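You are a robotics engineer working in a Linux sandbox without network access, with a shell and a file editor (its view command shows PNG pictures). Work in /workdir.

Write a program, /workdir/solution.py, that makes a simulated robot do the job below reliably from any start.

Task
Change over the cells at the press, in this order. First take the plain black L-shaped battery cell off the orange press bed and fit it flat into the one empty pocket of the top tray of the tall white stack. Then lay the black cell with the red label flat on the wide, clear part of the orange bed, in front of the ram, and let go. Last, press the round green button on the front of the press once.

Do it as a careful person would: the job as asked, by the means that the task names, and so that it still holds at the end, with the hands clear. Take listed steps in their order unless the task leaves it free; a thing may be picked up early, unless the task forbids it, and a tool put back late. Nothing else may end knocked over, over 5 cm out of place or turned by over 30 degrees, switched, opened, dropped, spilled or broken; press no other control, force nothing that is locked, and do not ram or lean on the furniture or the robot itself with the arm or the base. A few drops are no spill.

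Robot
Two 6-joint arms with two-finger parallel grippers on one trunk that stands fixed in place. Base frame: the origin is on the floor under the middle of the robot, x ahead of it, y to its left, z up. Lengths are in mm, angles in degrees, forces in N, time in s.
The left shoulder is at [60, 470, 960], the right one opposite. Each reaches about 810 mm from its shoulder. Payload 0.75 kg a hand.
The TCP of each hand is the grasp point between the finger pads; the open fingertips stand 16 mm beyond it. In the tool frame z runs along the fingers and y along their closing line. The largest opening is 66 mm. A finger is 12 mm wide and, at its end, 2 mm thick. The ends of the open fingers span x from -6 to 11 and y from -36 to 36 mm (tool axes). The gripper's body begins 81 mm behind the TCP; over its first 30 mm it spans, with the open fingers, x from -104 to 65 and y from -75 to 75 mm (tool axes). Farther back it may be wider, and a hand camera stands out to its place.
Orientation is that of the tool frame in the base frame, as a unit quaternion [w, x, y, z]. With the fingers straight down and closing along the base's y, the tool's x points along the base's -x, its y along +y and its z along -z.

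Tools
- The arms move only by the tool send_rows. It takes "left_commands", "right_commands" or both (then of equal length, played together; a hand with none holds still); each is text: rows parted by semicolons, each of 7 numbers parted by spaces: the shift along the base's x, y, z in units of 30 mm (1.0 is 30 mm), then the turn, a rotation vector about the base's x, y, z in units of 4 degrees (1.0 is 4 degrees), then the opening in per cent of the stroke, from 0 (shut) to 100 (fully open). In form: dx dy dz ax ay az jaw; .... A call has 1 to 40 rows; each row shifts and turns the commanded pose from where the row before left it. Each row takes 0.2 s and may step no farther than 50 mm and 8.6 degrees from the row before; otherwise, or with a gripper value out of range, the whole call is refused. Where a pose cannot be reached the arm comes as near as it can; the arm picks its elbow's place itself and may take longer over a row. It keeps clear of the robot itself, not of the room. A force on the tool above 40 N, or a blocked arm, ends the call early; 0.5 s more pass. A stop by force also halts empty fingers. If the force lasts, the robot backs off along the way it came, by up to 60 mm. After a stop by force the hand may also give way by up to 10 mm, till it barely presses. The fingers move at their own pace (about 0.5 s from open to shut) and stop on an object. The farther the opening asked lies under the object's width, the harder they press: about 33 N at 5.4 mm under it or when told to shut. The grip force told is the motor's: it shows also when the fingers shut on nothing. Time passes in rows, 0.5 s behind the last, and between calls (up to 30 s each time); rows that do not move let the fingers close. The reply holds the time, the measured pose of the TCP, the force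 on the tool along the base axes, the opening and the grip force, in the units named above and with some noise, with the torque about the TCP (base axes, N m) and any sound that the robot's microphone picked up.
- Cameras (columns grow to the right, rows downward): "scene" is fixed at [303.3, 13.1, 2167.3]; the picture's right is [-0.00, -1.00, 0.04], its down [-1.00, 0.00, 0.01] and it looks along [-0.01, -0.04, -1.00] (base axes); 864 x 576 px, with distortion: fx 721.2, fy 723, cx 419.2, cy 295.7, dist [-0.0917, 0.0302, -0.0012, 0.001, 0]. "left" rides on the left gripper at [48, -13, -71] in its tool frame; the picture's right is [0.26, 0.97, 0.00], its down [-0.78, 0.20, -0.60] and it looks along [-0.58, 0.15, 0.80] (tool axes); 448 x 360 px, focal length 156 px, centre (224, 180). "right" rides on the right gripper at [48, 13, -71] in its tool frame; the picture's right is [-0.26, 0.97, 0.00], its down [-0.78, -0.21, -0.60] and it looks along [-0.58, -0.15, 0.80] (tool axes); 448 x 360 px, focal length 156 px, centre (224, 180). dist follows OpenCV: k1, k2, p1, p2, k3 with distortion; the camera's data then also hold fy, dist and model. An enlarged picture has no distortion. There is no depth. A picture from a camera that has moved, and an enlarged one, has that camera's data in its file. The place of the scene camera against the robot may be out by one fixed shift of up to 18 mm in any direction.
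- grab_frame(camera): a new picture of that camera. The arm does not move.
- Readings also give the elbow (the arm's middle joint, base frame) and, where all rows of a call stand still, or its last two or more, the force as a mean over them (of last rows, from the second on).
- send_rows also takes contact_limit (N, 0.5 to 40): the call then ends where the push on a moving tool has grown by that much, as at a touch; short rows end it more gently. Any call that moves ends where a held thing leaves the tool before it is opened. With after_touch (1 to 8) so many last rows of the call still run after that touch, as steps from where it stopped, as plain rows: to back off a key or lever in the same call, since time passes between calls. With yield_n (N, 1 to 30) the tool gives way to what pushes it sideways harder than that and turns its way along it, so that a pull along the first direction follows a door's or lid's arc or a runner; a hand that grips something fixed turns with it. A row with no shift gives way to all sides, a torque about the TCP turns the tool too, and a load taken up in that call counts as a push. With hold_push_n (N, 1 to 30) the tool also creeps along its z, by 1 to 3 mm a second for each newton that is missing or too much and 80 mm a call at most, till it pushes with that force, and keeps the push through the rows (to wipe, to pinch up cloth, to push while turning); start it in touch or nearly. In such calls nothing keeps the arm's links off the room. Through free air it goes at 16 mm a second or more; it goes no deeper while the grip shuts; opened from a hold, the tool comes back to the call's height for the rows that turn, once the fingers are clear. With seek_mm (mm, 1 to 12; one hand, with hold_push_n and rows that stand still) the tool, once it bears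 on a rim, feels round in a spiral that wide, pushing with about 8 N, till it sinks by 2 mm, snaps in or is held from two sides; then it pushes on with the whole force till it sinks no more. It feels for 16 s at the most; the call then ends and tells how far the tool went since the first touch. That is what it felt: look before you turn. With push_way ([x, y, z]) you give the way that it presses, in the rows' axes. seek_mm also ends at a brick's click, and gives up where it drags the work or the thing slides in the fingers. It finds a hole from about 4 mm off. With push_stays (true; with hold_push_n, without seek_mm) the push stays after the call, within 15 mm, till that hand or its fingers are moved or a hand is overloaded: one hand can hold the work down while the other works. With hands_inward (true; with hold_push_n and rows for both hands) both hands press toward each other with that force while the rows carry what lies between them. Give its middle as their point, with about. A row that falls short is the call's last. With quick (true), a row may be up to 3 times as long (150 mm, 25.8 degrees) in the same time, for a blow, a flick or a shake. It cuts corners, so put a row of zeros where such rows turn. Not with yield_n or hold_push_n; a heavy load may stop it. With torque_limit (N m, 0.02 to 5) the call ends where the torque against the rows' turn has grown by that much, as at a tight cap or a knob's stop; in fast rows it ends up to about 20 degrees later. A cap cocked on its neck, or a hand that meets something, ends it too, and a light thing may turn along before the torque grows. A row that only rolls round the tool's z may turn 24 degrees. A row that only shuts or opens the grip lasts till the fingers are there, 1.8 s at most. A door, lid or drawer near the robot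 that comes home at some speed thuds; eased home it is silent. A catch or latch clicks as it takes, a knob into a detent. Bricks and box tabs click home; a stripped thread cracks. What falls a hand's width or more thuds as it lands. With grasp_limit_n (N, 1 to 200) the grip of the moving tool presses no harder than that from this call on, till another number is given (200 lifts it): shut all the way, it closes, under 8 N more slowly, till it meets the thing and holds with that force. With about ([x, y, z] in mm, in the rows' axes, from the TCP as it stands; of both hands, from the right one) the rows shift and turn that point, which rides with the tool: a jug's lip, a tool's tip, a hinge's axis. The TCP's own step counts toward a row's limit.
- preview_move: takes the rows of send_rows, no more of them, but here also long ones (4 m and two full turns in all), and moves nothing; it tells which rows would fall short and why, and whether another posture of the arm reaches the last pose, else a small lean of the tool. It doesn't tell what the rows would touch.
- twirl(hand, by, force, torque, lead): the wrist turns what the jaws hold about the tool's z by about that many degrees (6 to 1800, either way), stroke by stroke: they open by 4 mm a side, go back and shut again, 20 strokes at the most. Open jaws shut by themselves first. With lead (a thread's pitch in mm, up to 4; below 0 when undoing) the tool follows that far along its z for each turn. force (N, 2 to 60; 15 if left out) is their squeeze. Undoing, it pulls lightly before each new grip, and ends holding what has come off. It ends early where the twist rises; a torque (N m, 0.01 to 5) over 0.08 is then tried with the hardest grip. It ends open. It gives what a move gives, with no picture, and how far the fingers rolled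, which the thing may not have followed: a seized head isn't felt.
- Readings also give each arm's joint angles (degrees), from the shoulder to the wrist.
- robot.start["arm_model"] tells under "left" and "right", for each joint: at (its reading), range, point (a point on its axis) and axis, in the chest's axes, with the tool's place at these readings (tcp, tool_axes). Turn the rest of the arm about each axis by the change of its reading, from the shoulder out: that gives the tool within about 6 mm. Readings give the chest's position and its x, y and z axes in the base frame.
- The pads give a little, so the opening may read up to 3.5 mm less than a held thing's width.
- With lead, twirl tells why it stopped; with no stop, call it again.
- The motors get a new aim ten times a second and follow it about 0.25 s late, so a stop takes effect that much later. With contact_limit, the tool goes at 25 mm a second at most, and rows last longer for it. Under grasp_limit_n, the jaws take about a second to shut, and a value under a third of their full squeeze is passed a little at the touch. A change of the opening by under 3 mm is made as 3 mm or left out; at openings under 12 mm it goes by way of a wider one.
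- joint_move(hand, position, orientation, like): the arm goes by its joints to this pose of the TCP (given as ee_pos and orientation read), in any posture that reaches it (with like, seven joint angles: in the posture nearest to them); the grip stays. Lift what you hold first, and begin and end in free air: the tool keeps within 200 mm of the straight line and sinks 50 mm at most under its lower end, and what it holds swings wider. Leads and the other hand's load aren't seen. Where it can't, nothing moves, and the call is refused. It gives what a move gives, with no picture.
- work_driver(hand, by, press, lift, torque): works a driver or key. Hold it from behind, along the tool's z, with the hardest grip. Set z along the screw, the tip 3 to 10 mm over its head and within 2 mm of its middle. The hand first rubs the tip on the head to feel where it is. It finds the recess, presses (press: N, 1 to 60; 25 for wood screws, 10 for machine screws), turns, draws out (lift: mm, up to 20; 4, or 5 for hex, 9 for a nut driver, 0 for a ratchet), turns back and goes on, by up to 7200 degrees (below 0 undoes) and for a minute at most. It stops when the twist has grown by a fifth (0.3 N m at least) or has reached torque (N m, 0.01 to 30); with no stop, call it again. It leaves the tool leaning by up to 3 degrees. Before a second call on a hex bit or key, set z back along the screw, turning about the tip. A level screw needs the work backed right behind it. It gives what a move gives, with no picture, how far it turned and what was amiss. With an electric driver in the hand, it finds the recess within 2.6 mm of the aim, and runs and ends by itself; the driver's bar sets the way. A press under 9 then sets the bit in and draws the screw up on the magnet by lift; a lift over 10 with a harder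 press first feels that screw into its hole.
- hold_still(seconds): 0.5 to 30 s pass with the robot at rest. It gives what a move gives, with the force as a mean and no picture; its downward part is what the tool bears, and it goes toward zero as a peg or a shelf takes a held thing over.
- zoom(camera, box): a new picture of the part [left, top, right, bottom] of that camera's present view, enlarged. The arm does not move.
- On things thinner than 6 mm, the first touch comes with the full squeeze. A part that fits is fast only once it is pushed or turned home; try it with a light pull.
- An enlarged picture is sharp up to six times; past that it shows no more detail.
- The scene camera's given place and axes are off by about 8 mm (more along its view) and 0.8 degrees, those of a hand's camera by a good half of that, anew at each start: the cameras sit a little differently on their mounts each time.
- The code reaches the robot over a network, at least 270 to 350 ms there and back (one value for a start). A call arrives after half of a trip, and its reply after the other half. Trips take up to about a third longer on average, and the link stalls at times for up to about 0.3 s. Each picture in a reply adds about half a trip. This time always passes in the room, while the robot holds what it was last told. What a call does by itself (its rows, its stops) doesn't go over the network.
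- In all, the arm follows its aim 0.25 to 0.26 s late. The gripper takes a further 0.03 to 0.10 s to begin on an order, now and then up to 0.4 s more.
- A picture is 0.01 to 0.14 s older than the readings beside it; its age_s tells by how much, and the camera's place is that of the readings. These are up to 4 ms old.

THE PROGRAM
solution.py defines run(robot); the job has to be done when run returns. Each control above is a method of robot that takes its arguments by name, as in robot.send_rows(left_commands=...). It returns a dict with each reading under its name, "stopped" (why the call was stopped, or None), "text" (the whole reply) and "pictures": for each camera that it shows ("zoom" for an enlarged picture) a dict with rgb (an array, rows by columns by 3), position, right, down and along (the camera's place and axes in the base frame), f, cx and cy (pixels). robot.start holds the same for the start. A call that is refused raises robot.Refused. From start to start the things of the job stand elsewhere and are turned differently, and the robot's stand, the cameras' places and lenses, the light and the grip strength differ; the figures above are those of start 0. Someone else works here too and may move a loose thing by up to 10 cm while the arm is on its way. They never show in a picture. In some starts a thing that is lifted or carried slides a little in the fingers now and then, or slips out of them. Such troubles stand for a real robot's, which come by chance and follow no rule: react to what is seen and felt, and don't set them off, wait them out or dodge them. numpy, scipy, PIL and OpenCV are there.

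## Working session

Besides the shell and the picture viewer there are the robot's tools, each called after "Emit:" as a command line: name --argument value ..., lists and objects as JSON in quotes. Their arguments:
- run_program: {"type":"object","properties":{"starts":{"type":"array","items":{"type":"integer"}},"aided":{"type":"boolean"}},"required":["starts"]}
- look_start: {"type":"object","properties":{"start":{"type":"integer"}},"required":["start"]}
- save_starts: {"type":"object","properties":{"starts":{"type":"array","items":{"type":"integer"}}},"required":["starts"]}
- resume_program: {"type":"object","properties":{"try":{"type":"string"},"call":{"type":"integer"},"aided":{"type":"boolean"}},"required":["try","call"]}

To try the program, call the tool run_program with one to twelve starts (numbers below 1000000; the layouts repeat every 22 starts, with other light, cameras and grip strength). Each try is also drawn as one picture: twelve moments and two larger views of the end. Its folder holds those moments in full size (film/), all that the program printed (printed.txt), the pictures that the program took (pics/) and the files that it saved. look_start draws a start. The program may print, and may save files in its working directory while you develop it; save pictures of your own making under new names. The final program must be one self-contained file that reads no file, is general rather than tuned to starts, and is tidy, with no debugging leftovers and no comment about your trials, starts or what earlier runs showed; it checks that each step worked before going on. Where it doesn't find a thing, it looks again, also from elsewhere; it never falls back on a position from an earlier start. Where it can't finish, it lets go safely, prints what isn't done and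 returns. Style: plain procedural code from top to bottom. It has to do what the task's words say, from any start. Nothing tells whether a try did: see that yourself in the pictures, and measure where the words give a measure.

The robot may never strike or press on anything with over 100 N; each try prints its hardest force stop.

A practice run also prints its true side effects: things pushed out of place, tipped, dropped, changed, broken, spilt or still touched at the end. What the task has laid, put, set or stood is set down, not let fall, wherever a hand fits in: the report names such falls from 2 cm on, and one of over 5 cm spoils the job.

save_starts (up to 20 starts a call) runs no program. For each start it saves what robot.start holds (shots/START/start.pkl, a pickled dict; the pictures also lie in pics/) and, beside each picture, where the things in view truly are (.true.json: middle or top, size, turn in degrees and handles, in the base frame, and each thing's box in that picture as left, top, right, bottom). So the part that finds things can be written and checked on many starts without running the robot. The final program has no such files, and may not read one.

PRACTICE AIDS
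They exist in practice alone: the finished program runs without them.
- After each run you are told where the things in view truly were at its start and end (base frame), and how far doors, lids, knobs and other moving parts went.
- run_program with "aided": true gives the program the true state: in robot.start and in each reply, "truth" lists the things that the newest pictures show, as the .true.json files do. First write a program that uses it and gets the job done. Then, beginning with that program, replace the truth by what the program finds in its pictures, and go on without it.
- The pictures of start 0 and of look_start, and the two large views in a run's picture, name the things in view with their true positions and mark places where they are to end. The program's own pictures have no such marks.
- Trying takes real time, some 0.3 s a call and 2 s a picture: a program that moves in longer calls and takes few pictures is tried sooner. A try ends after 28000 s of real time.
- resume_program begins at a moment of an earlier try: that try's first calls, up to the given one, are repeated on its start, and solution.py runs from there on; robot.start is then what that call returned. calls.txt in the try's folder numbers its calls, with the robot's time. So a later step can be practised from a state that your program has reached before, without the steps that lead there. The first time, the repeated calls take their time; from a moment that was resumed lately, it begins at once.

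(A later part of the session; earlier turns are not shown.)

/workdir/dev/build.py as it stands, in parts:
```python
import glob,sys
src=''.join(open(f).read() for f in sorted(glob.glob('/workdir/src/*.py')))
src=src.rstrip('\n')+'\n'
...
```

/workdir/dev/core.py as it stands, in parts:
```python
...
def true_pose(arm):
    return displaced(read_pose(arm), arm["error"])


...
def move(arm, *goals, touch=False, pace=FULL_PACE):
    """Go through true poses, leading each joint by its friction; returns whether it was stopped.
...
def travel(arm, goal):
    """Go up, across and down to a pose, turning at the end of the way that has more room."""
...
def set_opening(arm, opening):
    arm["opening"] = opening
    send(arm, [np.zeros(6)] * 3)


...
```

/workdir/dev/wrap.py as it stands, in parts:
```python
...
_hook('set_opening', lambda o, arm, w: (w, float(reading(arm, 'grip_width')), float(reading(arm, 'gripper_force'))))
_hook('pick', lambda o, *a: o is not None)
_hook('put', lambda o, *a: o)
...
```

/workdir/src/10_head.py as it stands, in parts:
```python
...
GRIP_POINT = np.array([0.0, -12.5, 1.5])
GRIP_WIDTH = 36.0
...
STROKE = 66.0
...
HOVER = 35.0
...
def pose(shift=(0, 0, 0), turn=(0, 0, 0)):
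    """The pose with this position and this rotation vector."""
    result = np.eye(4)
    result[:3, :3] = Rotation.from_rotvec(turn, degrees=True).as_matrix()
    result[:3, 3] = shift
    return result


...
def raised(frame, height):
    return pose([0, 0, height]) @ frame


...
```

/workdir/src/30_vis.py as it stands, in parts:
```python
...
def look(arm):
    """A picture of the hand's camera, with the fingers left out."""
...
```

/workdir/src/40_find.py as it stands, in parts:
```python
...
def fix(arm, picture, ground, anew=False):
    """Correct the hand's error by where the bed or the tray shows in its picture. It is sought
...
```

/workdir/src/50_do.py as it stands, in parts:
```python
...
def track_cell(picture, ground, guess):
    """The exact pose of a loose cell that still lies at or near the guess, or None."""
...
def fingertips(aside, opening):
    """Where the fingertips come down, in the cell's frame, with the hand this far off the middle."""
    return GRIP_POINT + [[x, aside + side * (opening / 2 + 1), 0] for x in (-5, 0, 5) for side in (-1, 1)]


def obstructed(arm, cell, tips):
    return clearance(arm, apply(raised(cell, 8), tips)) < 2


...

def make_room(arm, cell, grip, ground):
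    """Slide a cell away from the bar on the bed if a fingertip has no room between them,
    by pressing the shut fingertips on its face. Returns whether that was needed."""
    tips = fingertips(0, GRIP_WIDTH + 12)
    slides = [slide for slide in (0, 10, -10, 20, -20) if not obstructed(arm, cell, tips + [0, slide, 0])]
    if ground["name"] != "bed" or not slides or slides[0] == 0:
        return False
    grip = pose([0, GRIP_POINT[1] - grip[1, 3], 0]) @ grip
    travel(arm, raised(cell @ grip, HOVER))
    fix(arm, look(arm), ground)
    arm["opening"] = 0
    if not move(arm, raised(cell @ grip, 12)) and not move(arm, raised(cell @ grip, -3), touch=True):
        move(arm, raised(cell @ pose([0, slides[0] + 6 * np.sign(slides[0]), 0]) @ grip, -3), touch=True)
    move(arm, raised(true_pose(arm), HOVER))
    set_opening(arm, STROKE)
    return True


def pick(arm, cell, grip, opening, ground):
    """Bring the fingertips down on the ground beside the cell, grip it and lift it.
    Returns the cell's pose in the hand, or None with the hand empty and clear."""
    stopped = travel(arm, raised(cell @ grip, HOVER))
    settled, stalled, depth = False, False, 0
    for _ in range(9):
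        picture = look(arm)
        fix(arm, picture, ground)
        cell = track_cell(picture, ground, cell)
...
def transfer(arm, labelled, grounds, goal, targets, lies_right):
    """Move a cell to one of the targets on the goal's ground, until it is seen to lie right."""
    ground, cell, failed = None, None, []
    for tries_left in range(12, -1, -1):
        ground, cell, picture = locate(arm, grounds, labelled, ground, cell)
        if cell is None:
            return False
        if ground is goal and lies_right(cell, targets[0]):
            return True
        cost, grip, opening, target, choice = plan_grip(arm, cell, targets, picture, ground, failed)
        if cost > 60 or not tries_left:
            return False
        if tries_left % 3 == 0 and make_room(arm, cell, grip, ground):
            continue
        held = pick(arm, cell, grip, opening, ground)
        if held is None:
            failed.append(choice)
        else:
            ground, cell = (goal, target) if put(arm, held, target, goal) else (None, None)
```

```bash
cd /workdir; cat > dev/sub.py <<'EOF'
import glob
def sub(old,new):
    hits=[f for f in glob.glob('/workdir/src/*.py') if old in open(f).read()]
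    assert len(hits)==1,(old,hits)
    s=open(hits[0]).read(); assert s.count(old)==1,old
    open(hits[0],'w').write(s.replace(old,new))
EOF
python3 - <<'EOF'
import sys,re; sys.path.insert(0,'dev')
from sub import sub
s=open('src/50_do.py').read()
a=s.index('def make_room'); b=s.index('def pick(')
sub(s[a:b],'''def lack_of_room(arm, cell):
    """How far a cell has to slide across its long arm till both fingertips have room beside it."""
    tips = fingertips(0, GRIP_WIDTH + 12)
    return next((way for way in (0, 10, -10, 20, -20) if not obstructed(arm, cell, tips + [0, way, 0])), 0)


def slide(arm, cell, grip, ground, way):
    """Press the shut fingertips on a cell's face and draw it across its long arm."""
    grip = pose([0, GRIP_POINT[1] - grip[1, 3], 0]) @ grip
    travel(arm, raised(cell @ grip, HOVER))
    picture = look(arm)
    fix(arm, picture, ground)
    cell = track_cell(picture, ground, cell)
    if cell is not None:
        arm["opening"] = 0
        for across, height in ((0, 12), (0, -3), (way + 6 * np.sign(way), -3)):
            if move(arm, raised(cell @ pose([0, across, 0]) @ grip, height), touch=height < 0):
                break
        move(arm, raised(true_pose(arm), HOVER))
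        set_opening(arm, STROKE)


''')
sub('''        if tries_left % 3 == 0 and make_room(arm, cell, grip, ground):
            continue
''','''        way = lack_of_room(arm, cell) if ground["name"] == "bed" and slides < 3 else 0
        if way:
            slide(arm, cell, grip, ground, way)
            slides += 1
            continue
''')
sub('''    ground, cell, failed = None, None, []
''','''    ground, cell, failed, slides = None, None, [], 0
''')
EOF
sed -i "s/^_hook('pick', /_hook('lack_of_room', lambda o, *a: o)\n_hook('pick', /" dev/wrap.py
python3 dev/build.py dev/wrap.py
```

```text
(no output)
```

Emit:
run_program --starts '[90]' --aided true

```text
start 90: the program ran to its end; ended at 211 s after 81 calls; force stops 0; side effects: none; picture: runs/062_start90/film.png
truly, at the start (base frame, mm): battery cell middle [411.0, 37.0, 877.0], turned 0.0 degrees; top tray middle right pocket top [429.0, 251.0, 860.0], turned -89.0 degrees; red-flagged battery cell middle [390.0, -290.0, 762.0], turned -90.0 degrees; orange press bed top [425.0, 48.0, 875.0], turned -90.0 degrees; green press button middle [368.0, -60.0, 836.0], slid to -0.0 (shut 0.0, open 3.0); cell tabs middle [442.0, 74.0, 878.0], turned to 18.0 degrees (shut 0.0, open 20.0); cell tabs middle [368.0, 219.0, 863.0], turned to 12.7 degrees (shut 0.0, open 20.0); battery cell middle [330.0, 249.0, 862.0], turned -89.0 degrees; press ram middle [529.0, 0.0, 931.0], slid to 0.0 (shut 0.0, open 10.0); press power switch middle [348.0, -70.0, 789.0], turned to 22.0 degrees (shut -22.0, open 22.0); cell tray middle [426.0, 313.0, 861.0], turned -89.0 degrees; battery cell middle [528.0, 253.0, 862.0], turned -89.0 degrees; cell tabs middle [364.0, 343.0, 863.0], turned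 to 17.4 degrees (shut 0.0, open 20.0); cell tray middle [426.0, 313.0, 852.0], turned -89.0 degrees; cell tray middle [426.0, 313.0, 842.0], turned -89.0 degrees; cell tray middle [426.0, 313.0, 833.0], turned -89.0 degrees
truly, at the end (base frame, mm): battery cell middle [429.0, 251.0, 862.0], turned -89.0 degrees; top tray middle right pocket top [431.0, 251.0, 860.0], turned -89.0 degrees; red-flagged battery cell middle [426.0, 47.0, 877.0], turned -90.0 degrees; orange press bed top [425.0, 48.0, 875.0], turned -90.0 degrees; green press button middle [368.0, -60.0, 836.0], slid to -0.0 (shut 0.0, open 3.0); battery cell middle [328.0, 373.0, 862.0], turned -89.0 degrees; battery cell middle [427.0, 375.0, 862.0], turned -88.0 degrees; cell tabs middle [366.0, 343.0, 863.0], turned to 17.4 degrees (shut 0.0, open 20.0); cell tabs middle [465.0, 345.0, 863.0], turned to 17.4 degrees (shut 0.0, open 20.0); cell tray middle [428.0, 313.0, 861.0], turned -89.0 degrees; cell tray middle [428.0, 312.0, 852.0], turned -88.0 degrees; battery cell middle [526.0, 377.0, 862.0], turned -89.0 degrees; cell tray middle [427.0, 313.0, 842.0], turned -88.0 degrees; cell tray middle [426.0, 313.0, 833.0], turned -89.0 degrees; cell tray middle [426.0, 313.0, 823.0], turned -89.0 degrees; cell tray middle [426.0, 313.0, 814.0], turned -89.0 degrees
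truly, parts that move: green press button slides from 0 (shut) to 3 (open) mm: -0 at the start, -0 to 3 on the way, -0 at the end; cell tabs turns from 0 (shut) to 20 (open) degrees: 18 at the start, 18 to 18 on the way, 18 at the end; cell tabs turns from 0 (shut) to 20 (open) degrees: 12.7 at the start, 12.7 to 12.7 on the way, 12.7 at the end; press ram slides from 0 (shut) to 10 (open) mm: 0 at the start, 0 to 0 on the way, 0 at the end; press power switch turns from -22 (shut) to 22 (open) degrees: 22 at the start, 22 to 22 on the way, 22 at the end; cell tabs turns from 0 (shut) to 20 (open) degrees: 17.4 at the start, 17.4 to 17.4 on the way, 17.4 at the end; cell tabs turns from 0 (shut) to 20 (open) degrees: 17.4 at the start, 17.4 to 17.4 on the way, 17.4 at the end; cell tabs turns from 0 (shut) to 20 (open) degrees: 16.5 at the start, 16.5 to 16.5 on the way, 16.5 at the end
Done.
```

```bash
cd /workdir; awk '$1>=9 && $1<=62 || $1=="STOP"' runs/062_start90/trace.txt | grep -v " fix \|measure_cell None" | cut -c1-170
```

```text
 9 move@31 l [ 330. 540. 1060. -0. -0. -0.] miss [ 3.5 -2.4 2.6 -1. -0.5 -0.1] w 66.0 e104 F [-10. -1. -10.]
 10 measure_cell [420.7 46.2 871.6 -0.2 0.5 0.2] 1.00/100
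 10 match_cell bed [420.7 46.2 871.6 -0.2 0.5 0.2] 0.86
 10 match_cell tray None 0.0
 10 measure_cell [ 397.1 -280.7 757. -90.5 0.3 -0.4] 1.00/100
 10 match_cell bench None 0.0
 11 move@41 l [402.2 67.9 977.8 -49.6 -9.6 11.3] miss [ -1.8 0.7 -11.4 1.7 0.7 0.3] w 66.0 e66 F [ 11. -13. 6.]
 12 measure_cell [421.1 45.4 872.8 0.3 -0.4 -1.4] 1.00/100
 12 match_cell bed [421.1 45.4 872.8 0.3 -0.4 -1.4] 0.87
 12 plan_grip 0.7 48.0 [438. 262. 860. -90. 0. 0.] 0 15 0
 12 lack_of_room 0
 13 move@47 l [421.2 32.8 910.3 0.3 -15.2 -1.4] miss [-1.2 1.7 1.9 0.1 -1.1 -0.2] w 66.0 e53 F [ 3. -6. 7.]
 14 measure_cell [420.8 46.5 873.3 0.2 -0.8 -0.5] 0.99/99
 15 move@50 l [420.8 34. 886. 0.2 -15.6 -0.5] miss [ 0.6 -0.2 0.5 0.2 0. -0.2] w 48.0 e55 F [ 2. -5. 6.]
 16 measure_cell [420.8 46.1 873.5 0.3 -0.7 -0.2] 0.99/94
 17 move@53 lT [420.8 33.6 874.3 0.3 -15.5 -0.3] miss [ 0. 0.4 1.9 0. -0.2 0.2] w 47.3 e57 F [ 8. -15. 15.]
 18 measure_cell [420.7 45. 874.5 0.6 -0.2 -0.1] 0.99/93
 19 move@56 lT [420.8 32.5 873.2 0.6 -15.1 -0.2] miss [ 0. 0.4 4. -0.2 -0.3 0.2] w 47.1 e58 F [ 6. -14. 15.]
 20 measure_cell [420.7 45.4 874.4 0.4 -0.3 -0.1] 0.99/92
 21 move@58 l [420.9 33.2 877.2 0.6 -15.4 0.1] miss [0. 0.1 0. 0. 0. 0. ] w 47.5 e58 F [-0. -0. 7.]
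 22 set_opening@60 0 34.9 30.0
 23 move@62 l [421.1 33. 912.2 0.8 -15.6 0.4] miss [ 1.3 0. -4. 0.5 0.3 0.5] w 34.9 e53 F [ -1. 3. -10.]
 23 pick True
 24 move@69 l [425.9 261.9 897.8 -89.8 0.2 15.1] miss [-1.7 0.7 9.1 -0.9 2.2 -0.2] w 34.9 e100 F [ 4. -2. 6.]
 26 move@72 l [425.4 261.8 874.7 -89.7 0.1 15.2] miss [-1.7 -0.3 -0.4 0.2 -0.1 -0.5] w 34.9 e104 F [ 4. -2. 7.]
 28 move@75 lT [425.5 261.8 861.1 -89.5 -0.1 15.5] miss [ 0.4 0.2 1.1 -0. 0.1 0.2] w 34.9 e106 F [ 4. -3. 8.]
 30 set_opening@77 40.0 40.5 1.8
 31 move@80 l [426.7 261.5 897.1 -89. -0.3 15.6] miss [ 1.7 -0.6 2.2 0. -0. -0.1] w 39.9 e103 F [-3. 1. -9.]
 32 set_opening@81 66.0 65.9 0.0
 32 put True
 33 measure_cell [437.1 262.4 859.3 -89.6 -0.4 0.8] 0.91/91
 33 lies_in_pocket True [-0.4 -0.9 -0.7 0.4 -0.8 -0.4]
 34 move@90 l [ 330. 540. 1060. -0. -0. -0.] miss [ 2.3 -0.7 -0.4 -1.1 -1.4 0.2] w 65.9 e106 F [ -9. -1. -10.]
 35 move@99 r [ 411.7 1.8 1000.6 53.3 -8.9 -11.9] miss [ 2.9 -0.1 -12.6 -1.4 1.7 0.5] w 66.0 e33 F [-11. -16. -5.]
 37 move@103 r [405.6 15.3 910.1 54.5 -8.6 -12.1] miss [-3.7 -1.5 0.6 -0.1 -0.2 0.4] w 66.0 e58 F [5. 6. 6.]
 38 calibrate_camera True [ 50.7 12.4 -73.9] 0.83/60
 40 move@114 r [ 330. -540. 1060. -0. -0. -0.] miss [ 3.2 2. 10.1 1.8 -0.6 -0.6] w 66.0 e103 F [-10. 2. -8.]
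 41 measure_cell [ 397.1 -280.8 757.4 -90.4 0.3 0.5] 1.00/100
 41 match_cell bench [ 397.1 -280.8 757.4 -90.4 0.3 0.5] 0.85
 41 match_cell bed None 0.0
 42 move@122 r [ 372.2 -294.7 863.7 29.3 -12.9 -7.3] miss [-4.6 -2.8 -0.4 -0.8 0.4 -0. ] w 66.0 e130 F [3. 1. 6.]
 43 measure_cell [ 396.3 -280.5 761.4 -86.2 1.3 -0.2] 1.00/100
 43 match_cell bench [ 396.3 -280.5 761.4 -86.2 1.3 -0.2] 0.82
 43 plan_grip 1.3 48.0 [435. 57. 875. -90. 0. 0.] 180 22 0
 44 move@129 r [ 383.9 -281.4 800.1 93.8 2.6 -21.6] miss [-1.5 0.5 -1.4 -0.2 1.2 0.1] w 66.0 e123 F [4. 1. 6.]
 45 measure_cell [ 392.2 -285.5 756. -86.8 1.2 0.5] 1.00/100
 46 move@132 r [ 379.8 -286.2 769.6 93.2 2.3 -21. ] miss [-0.9 -1.1 0.2 -0.2 -0.1 0.1] w 48.0 e125 F [ 3. -0. 5.]
 47 measure_cell [ 391.4 -284.2 756.6 -86.3 1.2 0.4] 0.99/99
 48 move@134 rT [ 379. -285. 758.2 93.7 2.5 -21.1] miss [ 0.5 1.1 2.5 0.2 -0.2 0.4] w 48.7 e125 F [-11. -8. 13.]
 49 measure_cell [ 391.5 -283.8 756.8 -86.3 1.4 0.3] 1.00/99
 50 move@137 rT [ 379.1 -284.6 756.4 93.7 2.7 -21.1] miss [ 1. 0.7 3.9 0.3 -0.1 0.1] w 49.6 e125 F [-15. -8. 19.]
 51 measure_cell [ 391.4 -283.7 756.5 -86.4 1.  0.2] 0.97/95
 52 move@140 r [ 380.1 -283.8 760.4 93.8 2.6 -21.4] miss [ 0.1 0.1 0.1 0.1 0.1 -0.1] w 48.3 e125 F [-11. -6. 7.]
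 53 set_opening@141 0 34.9 30.2
 54 move@144 r [ 380.3 -282.7 795.5 93.6 2.7 -21.6] miss [ 2.2 0.4 1.5 -0. -0.7 0.4] w 34.9 e124 F [ -2. 0. -10.]
 54 pick True
 55 move@150 r [423.7 57.7 913.8 90. 0.4 -21.7] miss [ 2. 0.3 -12.9 -0.8 0.3 0.2] w 34.9 e37 F [-20. -26. -6.]
 57 move@153 r [422.4 57.9 891.1 90. 0.1 -22.2] miss [-0.5 -0.5 -4.8 -0.8 0.1 -0.1] w 34.9 e44 F [16. 20. -1.]
 59 move@155 rT [422.4 57.9 877.6 90.1 0.2 -22.3] miss [-0.4 0.7 2.3 0.2 0. -0.1] w 34.9 e45 F [21. 26. 1.]
 61 set_opening@158 40.0 39.9 0.1
 62 move@160 r [422. 57.4 914.2 90.2 0.4 -22.6] miss [ 1.7 2.2 3.7 0.4 -0.2 -0.3] w 39.9 e39 F [-4. -5. -8.]
```

```bash
cd /workdir; ls; ls src dev runs | head -200; wc -l src/*
```

```text
dev
log.pkl
pics
runs
shots
solution.py
src
src_013
src_028
src_046
src_054
start0
trace.txt
v
dev:
R.npy
base.py
build.py
calib.pkl
cand.py
core.py
final_032.py
final_037.py
final_046.py
final_054.py
grid.py
hy.py
mk7.sh
mont.py
mountL.npy
off.py
pocket.pkl
replay.py
sh.npy
strip.py
strip2.py
strip3.py
strip4.py
strip5.py
sub.py
sum.py
summ.py
t1.py
t10.py
t11.py
t12.py
t13.py
t14.py
t15.py
t16.py
t17.py
t18.py
t19.py
t2.py
t20.py
t21.py
t22.py
t23.py
t24.py
t25.py
t26.py
t27.py
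t28.py
t29.py
t3.py
t30.py
t31.py
t32.py
t33.py
t34.py
t35.py
t4.py
t40.py
t41.py
t42.py
t43.py
t44.py
t45.py
t46.py
t47.py
t48.py
t49.py
t5.py
t50.py
t6.py
t7.py
t8.py
t9.py
trayfits.pkl
util.py
vis0.py
wrap.py
x1.py
x10.py
x11.py
x12.py
x13.py
x14.py
x2.py
x3.py
x4.py
x5.py
x6.py
x7.py
x8.py
x9.py

runs:
003_start1
004_start1
005_start2
005_start7
006_start0
006_start3
007_start0
008_start0
009_start3
010_start0
011_start1
012_start0
012_start2
012_start8
012_start9
013_start1
013_start10
013_start11
013_start12
013_start3
013_start4
013_start5
013_start6
013_start7
013_start9
014_start10
015_start10
015_start7
015_start9
016_start10
017_start5
018_start5
019_start10
019_start11
019_start13
019_start14
019_start15
019_start16
020_start15
021_start10
022_start17
022_start18
022_start19
022_start20
022_start21
022_start22
022_start23
022_start29
023_start11
024_start11
025_start11
026_start11
027_start21
028_start30
028_start31
028_start32
028_start33
028_start34
028_start35
028_start36
028_start44
028_start45
028_start51
029_start30
030_start36
031_start45
032_start37
032_start38
032_start39
032_start40
032_start41
032_start42
032_start43
032_start46
032_start47
032_start48
032_start49
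032_start50
033_start39
033_start43
034_start47
035_start47
036_start11
036_start21
036_start45
036_start47
037_start52
037_start53
037_start54
037_start55
037_start56
037_start57
037_start58
037_start59
037_start60
037_start61
038_start55
039_start55
040_start62
040_start63
040_start64
040_start65
040_start66
040_start67
040_start68
040_start69
  133 src/10_head.py
  215 src/20_arm.py
  203 src/30_vis.py
  174 src/40_find.py
  200 src/50_do.py
   88 src/60_button.py
   43 src/70_run.py
 1056 total
```

```bash
cd /workdir; cat src/10_head.py src/20*.py src/30*.py
```

```text
"""Cell changeover at the press.

The left hand moves the plain cell from the press bed into the empty tray pocket, the right
hand lays the red-label cell on the bed and then presses the green button once.

The scene camera finds the things roughly. The arms' readings are some degrees off, so each
hand then measures its own place by fitting known outlines in its camera's pictures.
Poses are 4 x 4 matrices; lengths are in mm and angles in degrees.
"""
import cv2
import numpy as np
from numpy.linalg import inv, norm
from scipy.optimize import least_squares
from scipy.spatial.transform import Rotation

# Heights of the surfaces that a cell can lie on, and the area in which things are sought.
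LEVEL = {"bed": 875.0, "tray": 860.0, "bench": 760.0}
WORK_MIDDLE = [420.0, 0.0]
WORK_REACH = 520.0

# A cell, seen from above in its own frame: x along the long arm, the tabs toward +y.
CELL = np.array([[10.4, 28.7], [10.4, 5.6], [-49, 5.6], [-49, -30.5], [49, -30.5], [49, 28.7]])
CELL_RIMS = (1.9, 3.5)
CELL_HULL = np.array([[x, y, z] for x, y in [(-49, -31), (49, -31), (49, 44), (11, 44), (-49, 6)]
                      for z in (0, 5)])
LABEL = np.array([[x, y, 4] for x in range(-28, -1, 2) for y in range(-19, -6, 2)])
BARE_FACE = LABEL + [42, 0, 0]
SHORT_ARM = LABEL + [45, 30, 0]
GRIP_POINT = np.array([0.0, -12.5, 1.5])
GRIP_WIDTH = 36.0

# The tray's pockets about its middle, turned like the cells in them.
POCKETS = np.array([[x, y, 0.0] for x in (-62, 62) for y in (-99, 0, 99)])
STACK_BOX = ([-132, -165, -100], [132, 165, 7])

# The press, in a frame on the middle of its bed's top, x toward the ram.
BED = np.array([[-68, -117], [68, -117], [68, 117], [-68, 117], [-68, -117]])
BED_THICK = 10.0
CLEAR_SPOT = np.array([0.0, 48.0, 0.0])
CLEAR_REACH = 62.0
PRESS_BOXES = [([74, -123, -115], [170, 123, 131]), ([96, -30, 131], [170, 60, 190]),
               ([-46, -57, 0], [68, -19, 15]), ([-68, -117, -65], [74, 117, 0]),
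               ([-77, -130, -115], [74, 130, -63])]

# The green button on the press. In its own frame x points up and z out of its face;
# the stroke counter is given in that frame, and so is the lean of the hand that presses it.
BUTTON = np.array([-61.0, -60.0, -39.0])
BUTTON_RADIUS = 10.9
COUNTER = ([-14, 72, -6], [14, 134, -6])
BUTTON_LEAN = -28

# The hand, in its tool frame. Finger points are for the +y finger with the jaws shut.
STROKE = 66.0
TIP = np.array([3.0, 0.0, 16.0])
TIP_HALF_WIDTH = 4.9
FINGER_EDGES = [([8.2, 2.8, 14.5], [12.3, 11.8, -6], [1, 1, 0], 14),
                ([5.9, 0, 16], [0.1, 0, 16], [0, -1, 1], 8),
                ([-2.6, 0.15, 14], [-12.7, 2.95, -14], [-1, -1, 0], 14)]
FINGER_HULL = np.array([[7.9, 0, 16], [7.9, 2.1, 16], [-1.9, 0, 16], [-1.9, 2.1, 16], [16, 0, -27],
                        [18, 34, -32], [-18, 0, -27], [-18, 30, -27], [22, 36, -62], [22, 0, -62],
                        [-24, 0, -62], [-24, 36, -62]])
HAND_BOXES = [([-24, -75, -100], [24, 75, -81]), ([-104, -23, -128], [-60, 23, -83]),
              ([38, -27, -95], [66, 27, -68]), ([-22, -69, -81], [22, 69, -30]),
              ([-35, -35, -200], [35, 35, -100])]
HAND_POINTS = np.array([[x, y, z] for a, b in HAND_BOXES for x in np.linspace(a[0], b[0], 3)
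                        for y in np.linspace(a[1], b[1], 7) for z in np.linspace(a[2], b[2], 3)])
OPEN_FINGERS = np.vstack([(FINGER_HULL + [0, STROKE / 2, 0]) * [1, side, 1] for side in (-1, 1)])

# The arm: which of the seven readings are joints, how far each joint's command has to lead
# it before it moves, and the least bend of the elbow at which the arm still steers well,
# with the distance from shoulder to wrist at that bend.
JOINTS = [0, 1, 3, 4, 5, 6]
FRICTION_LEAD = np.array([0.17, 1.05, 0.42, 0.1, 0.18, 0.1])
LEAST_ELBOW = 36.0
ARM_LENGTH = 591.0
EASING = (0.45, 0.75, 0.92, 1.0)

# The longest shift of one row: in free air, onto the button, and off it without a bounce.
FULL_PACE = 48.0
PRESS_PACE = 1.2
RELEASE_PACE = 0.8

# How high over a surface the hand travels, and how far before the button it lines up.
HOVER = 35.0
STANDOFF = 18.0


# ---------------------------------------------------------------- poses

def pose(shift=(0, 0, 0), turn=(0, 0, 0)):
    """The pose with this position and this rotation vector."""
    result = np.eye(4)
    result[:3, :3] = Rotation.from_rotvec(turn, degrees=True).as_matrix()
    result[:3, 3] = shift
    return result


def apply(frame, points):
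    return np.asarray(points, float) @ frame[:3, :3].T + frame[:3, 3]


def difference(start, end):
    """The shift and the rotation vector, in base axes, that lead from one pose to another."""
    turn = Rotation.from_matrix(end[:3, :3] @ start[:3, :3].T).as_rotvec(degrees=True)
    return np.concatenate([end[:3, 3] - start[:3, 3], turn])


def displaced(frame, change):
    """The pose shifted and turned about its own origin, in base axes."""
    result = pose(frame[:3, 3] + change[:3], change[3:])
    result[:3, :3] = result[:3, :3] @ frame[:3, :3]
    return result


def raised(frame, height):
    return pose([0, 0, height]) @ frame


def yawed(frame, angle):
    return displaced(frame, [0, 0, 0, 0, 0, angle])


def heading(frame):
    """How far a pose is turned about the vertical, told by its y axis."""
    return np.degrees(np.arctan2(-frame[0, 1], frame[1, 1]))


def hand_pose(tip, yaw, lean=0.0):
    """Fingers down with their tips at a point. At yaw 0 the camera is on the robot's side;
    a positive lean tips the hand about its closing line toward the camera's side."""
    return pose(tip, [0, 0, yaw]) @ pose(turn=[0, 180 - lean, 0]) @ pose(-TIP)


# ---------------------------------------------------------------- arms

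def make_arm(robot, hand, obstacles):
    """All that is known of one arm. 'error' leads from its read pose to its true one, and
    'command' holds the orientation that its motors were last told."""
    start = robot.start
    model = start["arm_model"][hand]
    chest = np.eye(4)
    chest[:3, :3] = np.transpose(start["chest axes"])
    chest[:3, 3] = start["chest position"]
    axes = np.array(model["axis"])[JOINTS] @ chest[:3, :3].T
    arm = {"robot": robot, "hand": hand, "reply": start, "side": 1 if hand == "left" else -1,
           "axes": axes / norm(axes, axis=1, keepdims=True),
           "pivots": apply(chest, np.array(model["point"])[JOINTS]),
           "zero": np.array(model["at"])[JOINTS], "range": np.array(model["range"])[JOINTS],
           "lead": np.zeros(6), "error": np.zeros(6), "opening": STROKE, "calibrated": False,
           "obstacles": obstacles, "sounds": ""}
    arm["home"] = arm["command"] = read_pose(arm)
    arm["mount"] = inv(arm["home"]) @ camera_pose(start["pictures"][hand])
    return arm


def reading(arm, name):
    return np.array(arm["reply"][f"{arm['hand']}_{name}"], float)


def read_pose(arm):
    result = pose(reading(arm, "ee_pos"))
    result[:3, :3] = Rotation.from_quat(np.roll(reading(arm, "orientation"), -1)).as_matrix()
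    return result


def true_pose(arm):
    return displaced(read_pose(arm), arm["error"])


def bearing(arm, point):
    """The direction in which a point lies from the arm's shoulder."""
    return np.degrees(np.arctan2(point[1] - arm["pivots"][0, 1], point[0] - arm["pivots"][0, 0]))


def forward(arm, angles):
    """The tool's pose at these joint angles, and its change per degree of each joint."""
    turns = Rotation.from_rotvec(arm["axes"] * (angles - arm["zero"])[:, None], degrees=True)
    frame, axes, pivots = np.eye(4), [], []
    for axis, pivot, turn in zip(arm["axes"], arm["pivots"], turns.as_matrix()):
        axes.append(frame[:3, :3] @ axis)
        pivots.append(apply(frame, pivot))
        joint = np.eye(4)
        joint[:3, :3], joint[:3, 3] = turn, pivot - turn @ pivot
        frame = frame @ joint
    frame = frame @ arm["home"]
    sweep = np.radians(np.cross(axes, frame[:3, 3] - pivots))
    return frame, np.hstack([sweep, axes]).T


def solve(arm, goal, angles):
    """Joint angles, near the given ones, that bring the read pose as near the goal as can be."""
    low, high = arm["range"].T + [[3], [-3]]
    low[2], low[5], high[5] = LEAST_ELBOW - 15, -np.inf, np.inf
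    for _ in range(15):
        frame, rates = forward(arm, angles)
        change = np.linalg.lstsq(rates, difference(frame, goal), rcond=1e-4)[0]
        last, angles = angles, np.clip(angles + change / max(1, abs(change).max() / 30), low, high)
        if abs(angles - last).max() < 0.02:
            break
    return angles


def joints(arm):
    return solve(arm, read_pose(arm), reading(arm, "joint angles")[JOINTS])


def posture(arm, goal):
    """The joint angles for a true pose, elbow up and with the wrist's roll within a half turn."""
    goal = displaced(goal, -arm["error"])
    waist = -arm["side"] * bearing(arm, goal[:3, 3])
    angles = solve(arm, goal, np.array([waist, 20, 80, 0, 80, waist + arm["side"] * heading(goal)]))
    angles[5] = (angles[5] + 180) % 360 - 180
    return angles


def within_reach(arm, goal):
    """The pose, drawn toward the shoulder as far as the arm's length demands."""
    wrist = apply(displaced(goal, -arm["error"]) @ inv(arm["home"]), arm["pivots"][4])
    x, y, z = wrist - arm["pivots"][1]
    excess = 1 - np.sqrt(max(ARM_LENGTH ** 2 - z ** 2, 0)) / np.hypot(x, y)
    return pose(max(excess, 0) * np.array([-x, -y, 0])) @ goal


def trace(arm, goals):
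    """The joint angles along straight lines through true poses, kept within reach. The hand turns
    about the vertical, so that what it holds stays level, and the way round that the wrist allows."""
    here, path = true_pose(arm), [joints(arm)]
    for goal in goals:
        end = within_reach(arm, goal)
        swing = posture(arm, end) - path[-1]
        yaw = heading(end) - heading(here)
        yaw += 360 * round((arm["side"] * (swing[5] - swing[0]) - yaw) / 360)
        change = difference(here, yawed(end, -yaw))
        count = int(max(norm(change[:3]) / 25, (norm(change[3:]) + abs(yaw)) / 7)) + 1
        for part in np.arange(1, count + 1) / count:
            point = within_reach(arm, yawed(displaced(here, part * change), part * yaw))
            path.append(solve(arm, displaced(point, -arm["error"]), path[-1]))
        here = end
    return path


def send(arm, steps, pace=FULL_PACE):
    """Play steps (shift and rotation vector); returns whether they were cut short."""
    rows = []
    for change in steps:
        count = int(max(norm(change[:3]) / pace, norm(change[3:]) / 8.4)) + 1
        numbers = [*change[:3] / count / 30, *change[3:] / count / 4, 100 * arm["opening"] / STROKE]
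        rows += [" ".join(f"{number:.4f}" for number in numbers)] * count
    for first in range(0, len(rows), 40):
        commands = {arm["hand"] + "_commands": ";".join(rows[first:first + 40])}
        try:
            reply = arm["reply"] = arm["robot"].send_rows(**commands)
        except arm["robot"].Refused:
            return True
        arm["sounds"] += " ".join(line for line in reply["text"].split("\n") if "heard" in line)
        if reply["stopped"] or "out of reach" in reply["text"]:
            return True
    return False


def move(arm, *goals, touch=False, pace=FULL_PACE):
    """Go through true poses, leading each joint by its friction; returns whether it was stopped.
    With 'touch' the last pose may lie behind a surface, on which the hand then rests."""
    path, lead = trace(arm, goals), arm["lead"]
    path[-1:] = [path[-2] + part * (path[-1] - path[-2]) for part in EASING]
    aims = [forward(arm, path[0] + lead)[0]]
    for last, angles in zip(path, path[1:]):
        lead = np.clip(lead + 20 * (angles - last), -FRICTION_LEAD, FRICTION_LEAD)
        aims.append(forward(arm, angles + lead)[0])
    sag = difference(aims[0], arm["command"])
    aims = [displaced(aim, sag) for aim in aims]
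    stopped = send(arm, [difference(*pair) for pair in zip(aims, aims[1:])] + [np.zeros(6)] * 2, pace)
    reached = joints(arm)
    arm["lead"], arm["command"] = lead + path[-1] - reached, aims[-1]
    if stopped:
        arm["lead"], arm["command"] = np.zeros(6), read_pose(arm)
    elif not touch:
        stuck = np.clip(arm["lead"], -FRICTION_LEAD, FRICTION_LEAD)
        arm["lead"] = np.where(abs(reached - path[0]) > 0.3, lead, stuck)
    return stopped


def back_off(arm, shift):
    """Draw the hand back slowly and straight. A lead for friction would make it waver."""
    aim = pose(shift) @ forward(arm, joints(arm) + arm["lead"])[0]
    stopped = send(arm, [np.append(shift, [0, 0, 0])], RELEASE_PACE)
    arm["lead"] = np.zeros(6) if stopped else solve(arm, aim, joints(arm)) - joints(arm)


def clearance(arm, points):
    """The least distance between points in the room and the obstacles found so far."""
    least = np.inf
    for frame, low, high in arm["obstacles"]:
        local = apply(inv(frame), points)
        gap = np.maximum(low - local, local - high)
        least = min(least, (norm(np.maximum(gap, 0), axis=1) + np.minimum(gap.max(1), 0)).min())
    return least


def above_obstacles(arm, goal):
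    """The pose, raised till the hand and its open fingers are well clear of the obstacles."""
    while clearance(arm, apply(goal, np.vstack([HAND_POINTS, OPEN_FINGERS]))) < 25:
        goal = within_reach(arm, raised(goal, 10))
    return goal


def strain(arm, angles):
    """0 for an easy posture; it grows near obstacles and near the limits of the joints."""
    body = apply(displaced(forward(arm, angles)[0], arm["error"]), HAND_POINTS)
    return (max(0, 12 - clearance(arm, body)) ** 2 / 4 + max(0, LEAST_ELBOW + 8 - angles[2]) ** 2 / 8
            + max(0, abs(angles[5]) - 155) ** 2 / 8)


def travel(arm, goal):
    """Go up, across and down to a pose, turning at the end of the way that has more room."""
    here, best = true_pose(arm), None
    for rise in (0, 40, 80):
        top = max(here[2, 3], goal[2, 3]) + rise
        start, end = raised(here, top - here[2, 3]), raised(goal, top - goal[2, 3])
        for place, turn in ((end, start), (start, end)):
            corner = turn.copy()
            corner[:3, 3] = place[:3, 3]
            goals = [start, corner, end, goal]
            cost = max(strain(arm, angles) for angles in trace(arm, goals)) + rise / 20
            if best is None or cost < best[0]:
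                best = cost, goals
        if best[0] < rise / 20 + 2:
            break
    return move(arm, *best[1])


def set_opening(arm, opening):
    arm["opening"] = opening
    send(arm, [np.zeros(6)] * 3)


def holding(arm):
    return arm["opening"] < GRIP_WIDTH and abs(reading(arm, "grip_width") - GRIP_WIDTH + 1.5) < 5


def park(arm):
    """Lift the hand and take it out to its side, clear of the work and of the scene camera's view."""
    here, rest = true_pose(arm), hand_pose([330, 540 * arm["side"], 1060], 0)
    if norm(here[:3, 3] - rest[:3, 3]) > 60:
        lifted = raised(here, max(0, 1000 - here[2, 3]))
        move(arm, lifted, pose(rest[:3, 3] - lifted[:3, 3]) @ lifted, rest)


# ---------------------------------------------------------------- pictures

def camera_pose(picture):
    result = pose(picture["position"])
    axes = np.transpose([picture["right"], picture["down"], picture["along"]])
    result[:3, :3] = Rotation.from_matrix(axes).as_matrix()
    return result


def pixels(picture, points):
    """Where points, given in the camera's frame, show in the picture."""
    middle = np.array([picture["cx"], picture["cy"]]) - 0.5
    return points[..., :2] / np.maximum(points[..., 2:], 1.0) * picture["f"] + middle


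def sample(image, places, outside=None):
    places = np.clip(places, -1e4, 1e4).astype(np.float32)
    border = cv2.BORDER_REPLICATE if outside is None else cv2.BORDER_CONSTANT
    return cv2.remap(image, places[..., 0], places[..., 1], cv2.INTER_LINEAR,
                     borderMode=border, borderValue=outside or 0)


def probe(picture, image, frame, points):
    """What an image of the picture holds at points given in a frame; 0 outside the picture."""
    return sample(image, pixels(picture, apply(inv(picture["eye"]) @ frame, points))[None], 0.0)[0]


def take(robot, camera, points=None):
    """A picture without distortion, enlarged round points given in the camera's frame.
    Its 'eye' is the camera's pose and its 'clear' marks the pixels that are not hidden."""
    whole = robot.start["pictures"][camera]
    size = np.array(whole["rgb"].shape[1::-1])
    corner, span = np.zeros(2), size
    if points is not None:
        places = np.clip(pixels(whole, points), 0, size)
        low, high = places.min(0), places.max(0)
        span = size * np.clip(((high - low) / size).max(), 0.2, 1)
        corner = np.clip((low + high - span) / 2, 0, size - span)
    box = [int(round(edge)) for edge in (*corner, *(corner + span))]
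    picture = dict(robot.zoom(camera=camera, box=box)["pictures"]["zoom"])
    picture["eye"] = camera_pose(picture)
    picture["clear"] = np.ones(picture["rgb"].shape[:2], np.float32)
    return picture


def hide(picture, points, margin):
    """Leave out the part of a picture that a body covers, given by its corners in the room."""
    corners = pixels(picture, apply(inv(picture["eye"]), points)).clip(-2e4, 2e4).astype(np.int32)
    picture["clear"] = picture["clear"].copy()
    hull = cv2.convexHull(corners)
    cv2.fillConvexPoly(picture["clear"], hull, 0)
    cv2.polylines(picture["clear"], [hull], True, 0, int(2 * picture["f"] * np.radians(margin)) + 1)


def look_down(robot):
    """The scene camera's picture of the work area."""
    area = [[WORK_MIDDLE[0] + x, WORK_MIDDLE[1] + y, LEVEL["bench"]]
            for x in (-WORK_REACH / 2, WORK_REACH / 2) for y in (-WORK_REACH, WORK_REACH)]
    return take(robot, "scene", apply(inv(camera_pose(robot.start["pictures"]["scene"])), area))


def look(arm):
    """A picture of the hand's camera, with the fingers left out."""
    picture, tool = take(arm["robot"], arm["hand"]), true_pose(arm)
    picture["eye"] = tool @ arm["mount"]
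    finger = FINGER_HULL + [0, reading(arm, "grip_width") / 2, 0]
    for side in (-1, 1):
        hide(picture, apply(tool, finger * [1, side, 1]), 1.3 if arm["calibrated"] else 4.5)
    return picture


def contrast(picture, ground):
    """An image in which that ground is bright and a black thing on it is dark."""
    red, green, blue = cv2.split(picture["rgb"].astype(np.float32))
    if ground == "bed":
        return red - blue
    if ground in ("bench", "button"):
        return 3 * np.maximum(green - (red + blue) / 2, -12)
    return 100 * np.log((red + green + blue) / 3 + 10)


def unlikeness(picture, cell):
    """An image that is dark where the picture has the colour of this cell, whatever lies round it."""
    rgb = picture["rgb"].astype(np.float32)
    return norm(rgb - np.median(probe(picture, rgb, cell, BARE_FACE), axis=0), axis=2)


def ground_map(picture, ground):
    """+1 where the picture shows that ground's colour, -1 where it shows something else."""
    red, green, blue = cv2.split(cv2.GaussianBlur(picture["rgb"].astype(np.float32), (0, 0), 1))
    white = np.minimum(np.minimum(red, green), blue)
    greenness = (green - np.maximum(red, blue)) / (green + 10)
    shares = {"bed": ((red - blue) / (red + 20) - 0.28) / 0.08,
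              "tray": (white / np.percentile(white, 97) - 0.52) / 0.08,
              "bench": (greenness - 0.03) / 0.05, "button": (greenness - 0.3) / 0.08}
    shares["any"] = np.max([shares["bed"], shares["tray"], shares["bench"]], axis=0)
    return np.clip(shares[ground], -1, 1) * picture["clear"]


def search(picture, ground, shapes, place, reach, turn):
    """Match flat shapes in the plane of 'place', within a reach and a turn of it. Each shape
    is an outline with what is expected inside and round it: the ground (+) or not (-).
    Returns the best pose and its score, which is 1 for a whole and perfect match."""
    grain = 2.0 if reach < 150 else 3.0
    half = int((max(norm(shape[0], axis=1).max() for shape in shapes) + 12) / grain)
    cells = int(reach / grain)
    x, y = np.meshgrid(*[np.arange(-cells - half, cells + half + 1) * grain] * 2)
    places = pixels(picture, apply(inv(picture["eye"]) @ place, np.dstack([x, y, 0 * x])))
    view = sample(ground_map(picture, ground), places, outside=0.0)
    pattern = np.zeros((2 * half + 1,) * 2, np.float32)
    for corners, inside, around in shapes:
        inner = np.zeros(pattern.shape, np.uint8)
        cv2.fillPoly(inner, [np.round((corners / grain + half) * 16).astype(np.int32)], 1, shift=4)
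        ring = (cv2.distanceTransform(1 - inner, cv2.DIST_L2, 3) * grain <= 10) & (inner == 0)
        pattern += (inside * (inner / inner.sum()) + around * ring / ring.sum()) / 2 / len(shapes)

    def match(yaw):
        turned = cv2.warpAffine(pattern, cv2.getRotationMatrix2D((half, half), -yaw, 1), pattern.shape)
        scores = cv2.matchTemplate(view, turned, cv2.TM_CCORR)
        row, column = np.unravel_index(scores.argmax(), scores.shape)
        return float(scores.max()), (column - cells) * grain, (row - cells) * grain, yaw

    rough = max(match(float(yaw)) for yaw in range(-turn, turn + 1, 5))
    score, x, y, yaw = max(match(rough[3] + step) for step in range(-2, 3))
    return place @ pose([x, y, 0], [0, 0, yaw]), score


def outline(shape, low, high, offsets=((0, 0, 0),)):
    """Edge points of slabs: their lower and upper rim, the way along them and the way outward."""
    points, ways = [], []
    for start, end in zip(shape, shape[1:]):
        length = norm(end - start)
        for along in np.arange(3.5, length - 3, 2.5):
            points.append([*(start + (end - start) * along / length), 0])
            ways.append([*(end - start) / length, 0])
    points = np.vstack([np.add(points, offset) for offset in offsets])
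    ways = np.tile(ways, (len(offsets), 1))
    return points + [0, 0, low], points + [0, 0, high], ways, np.cross(ways, [0, 0, 1])


def finger_edges(opening):
    points, ways, outward = [], [], []
    for mirror in ([1, -1, 1], [1, 1, 1]):
        for start, end, out, count in FINGER_EDGES:
            points += list((np.linspace(start, end, count) + [0, opening / 2, 0]) * mirror)
            ways += [np.subtract(end, start) * mirror / norm(np.subtract(end, start))] * count
            outward += [np.multiply(out, mirror)] * count
    return np.array(points), np.array(points), np.array(ways), np.array(outward)


def find_steps(image, places, normals, reach):
    """The strongest rise of the image along each normal: how far off it lies, and its height."""
    offsets = np.arange(-reach - 1.5, reach + 1.6, 0.5)
    lines = places[:, None] + offsets[:, None] * normals[:, None]
    sideways = (normals[:, ::-1] * [1, -1])[:, None]
    profile = np.mean([sample(image, lines + k * sideways) for k in (-2, -1, 0, 1, 2)], axis=0)
    rise = profile[:, 4:] - profile[:, :-4]
    peak = rise[:, 1:-1].argmax(axis=1) + 1
    before, top, after = (rise[np.arange(len(rise)), peak + k] for k in (-1, 0, 1))
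    fine = np.clip((before - after) / np.minimum(before - 2 * top + after, -1e-6), -2, 2) / 4
    return offsets[2:-2][peak] + fine, top * (top >= np.maximum(before, after))


def fit(picture, image, edges, guess, doubt):
    """Refine a thing's pose so that its edges lie on rises of the image. 'doubt' tells how far
    the guess may be off along and about the thing's axes. Returns the pose, the share of the
    visible edge points that agree with it, and their number."""
    low, high, ways, outward = edges
    start, doubt = inv(picture["eye"]) @ guess, np.array(doubt, float)
    change = np.zeros(6)
    for reach in (doubt[:3].max() + 2) * np.array([1, 0.7, 0.45, 0.3, 0.15, 0, 0]):
        frame = start @ pose(change[:3], change[3:])
        facing = np.sum((inv(frame)[:3, 3] - high) * outward, axis=1) > 0
        points = np.where(facing[:, None], low, high)
        places = pixels(picture, apply(frame, points))
        seen = sample(picture["clear"], places[None], outside=0.0)[0] > 0.99
        seen &= apply(frame, points)[:, 2] > 20
        if seen.sum() < 15:
            return guess, 0.0, 0
        points, places = points[seen], places[seen]
        normals = (pixels(picture, apply(frame, points + ways[seen])) - places)[:, ::-1] * [1, -1]
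        away = pixels(picture, apply(frame, points + outward[seen])) - places
        normals *= (np.sign(np.sum(normals * away, axis=1)) / norm(normals, axis=1))[:, None]
        scale = picture["f"] / np.median(apply(frame, points)[:, 2])
        span = max(2.5, reach * scale)
        offsets, heights = find_steps(image, places, normals, round(span))
        strong = heights > max(8, 0.25 * np.percentile(heights, 70))
        found = places + offsets[:, None] * normals
        noise = max(0.35, 0.15 * scale, (span - 2.5) / 4)

        def misses(trial):
            moved = pixels(picture, apply(start @ pose(trial[:3], trial[3:]), points))
            return np.sum((moved - found) * normals, axis=1)

        def cost(trial):
            gaps = misses(trial)[strong] / noise
            return np.concatenate([np.sign(gaps) * np.sqrt(np.log1p(gaps ** 2)) / 2, trial / doubt])

        change = least_squares(cost, change, x_scale=doubt, max_nfev=15).x
    agree = strong & (abs(misses(change)) < max(1.0, 0.5 * scale))
    return guess @ pose(change[:3], change[3:]), agree.mean(), int(agree.sum())
```

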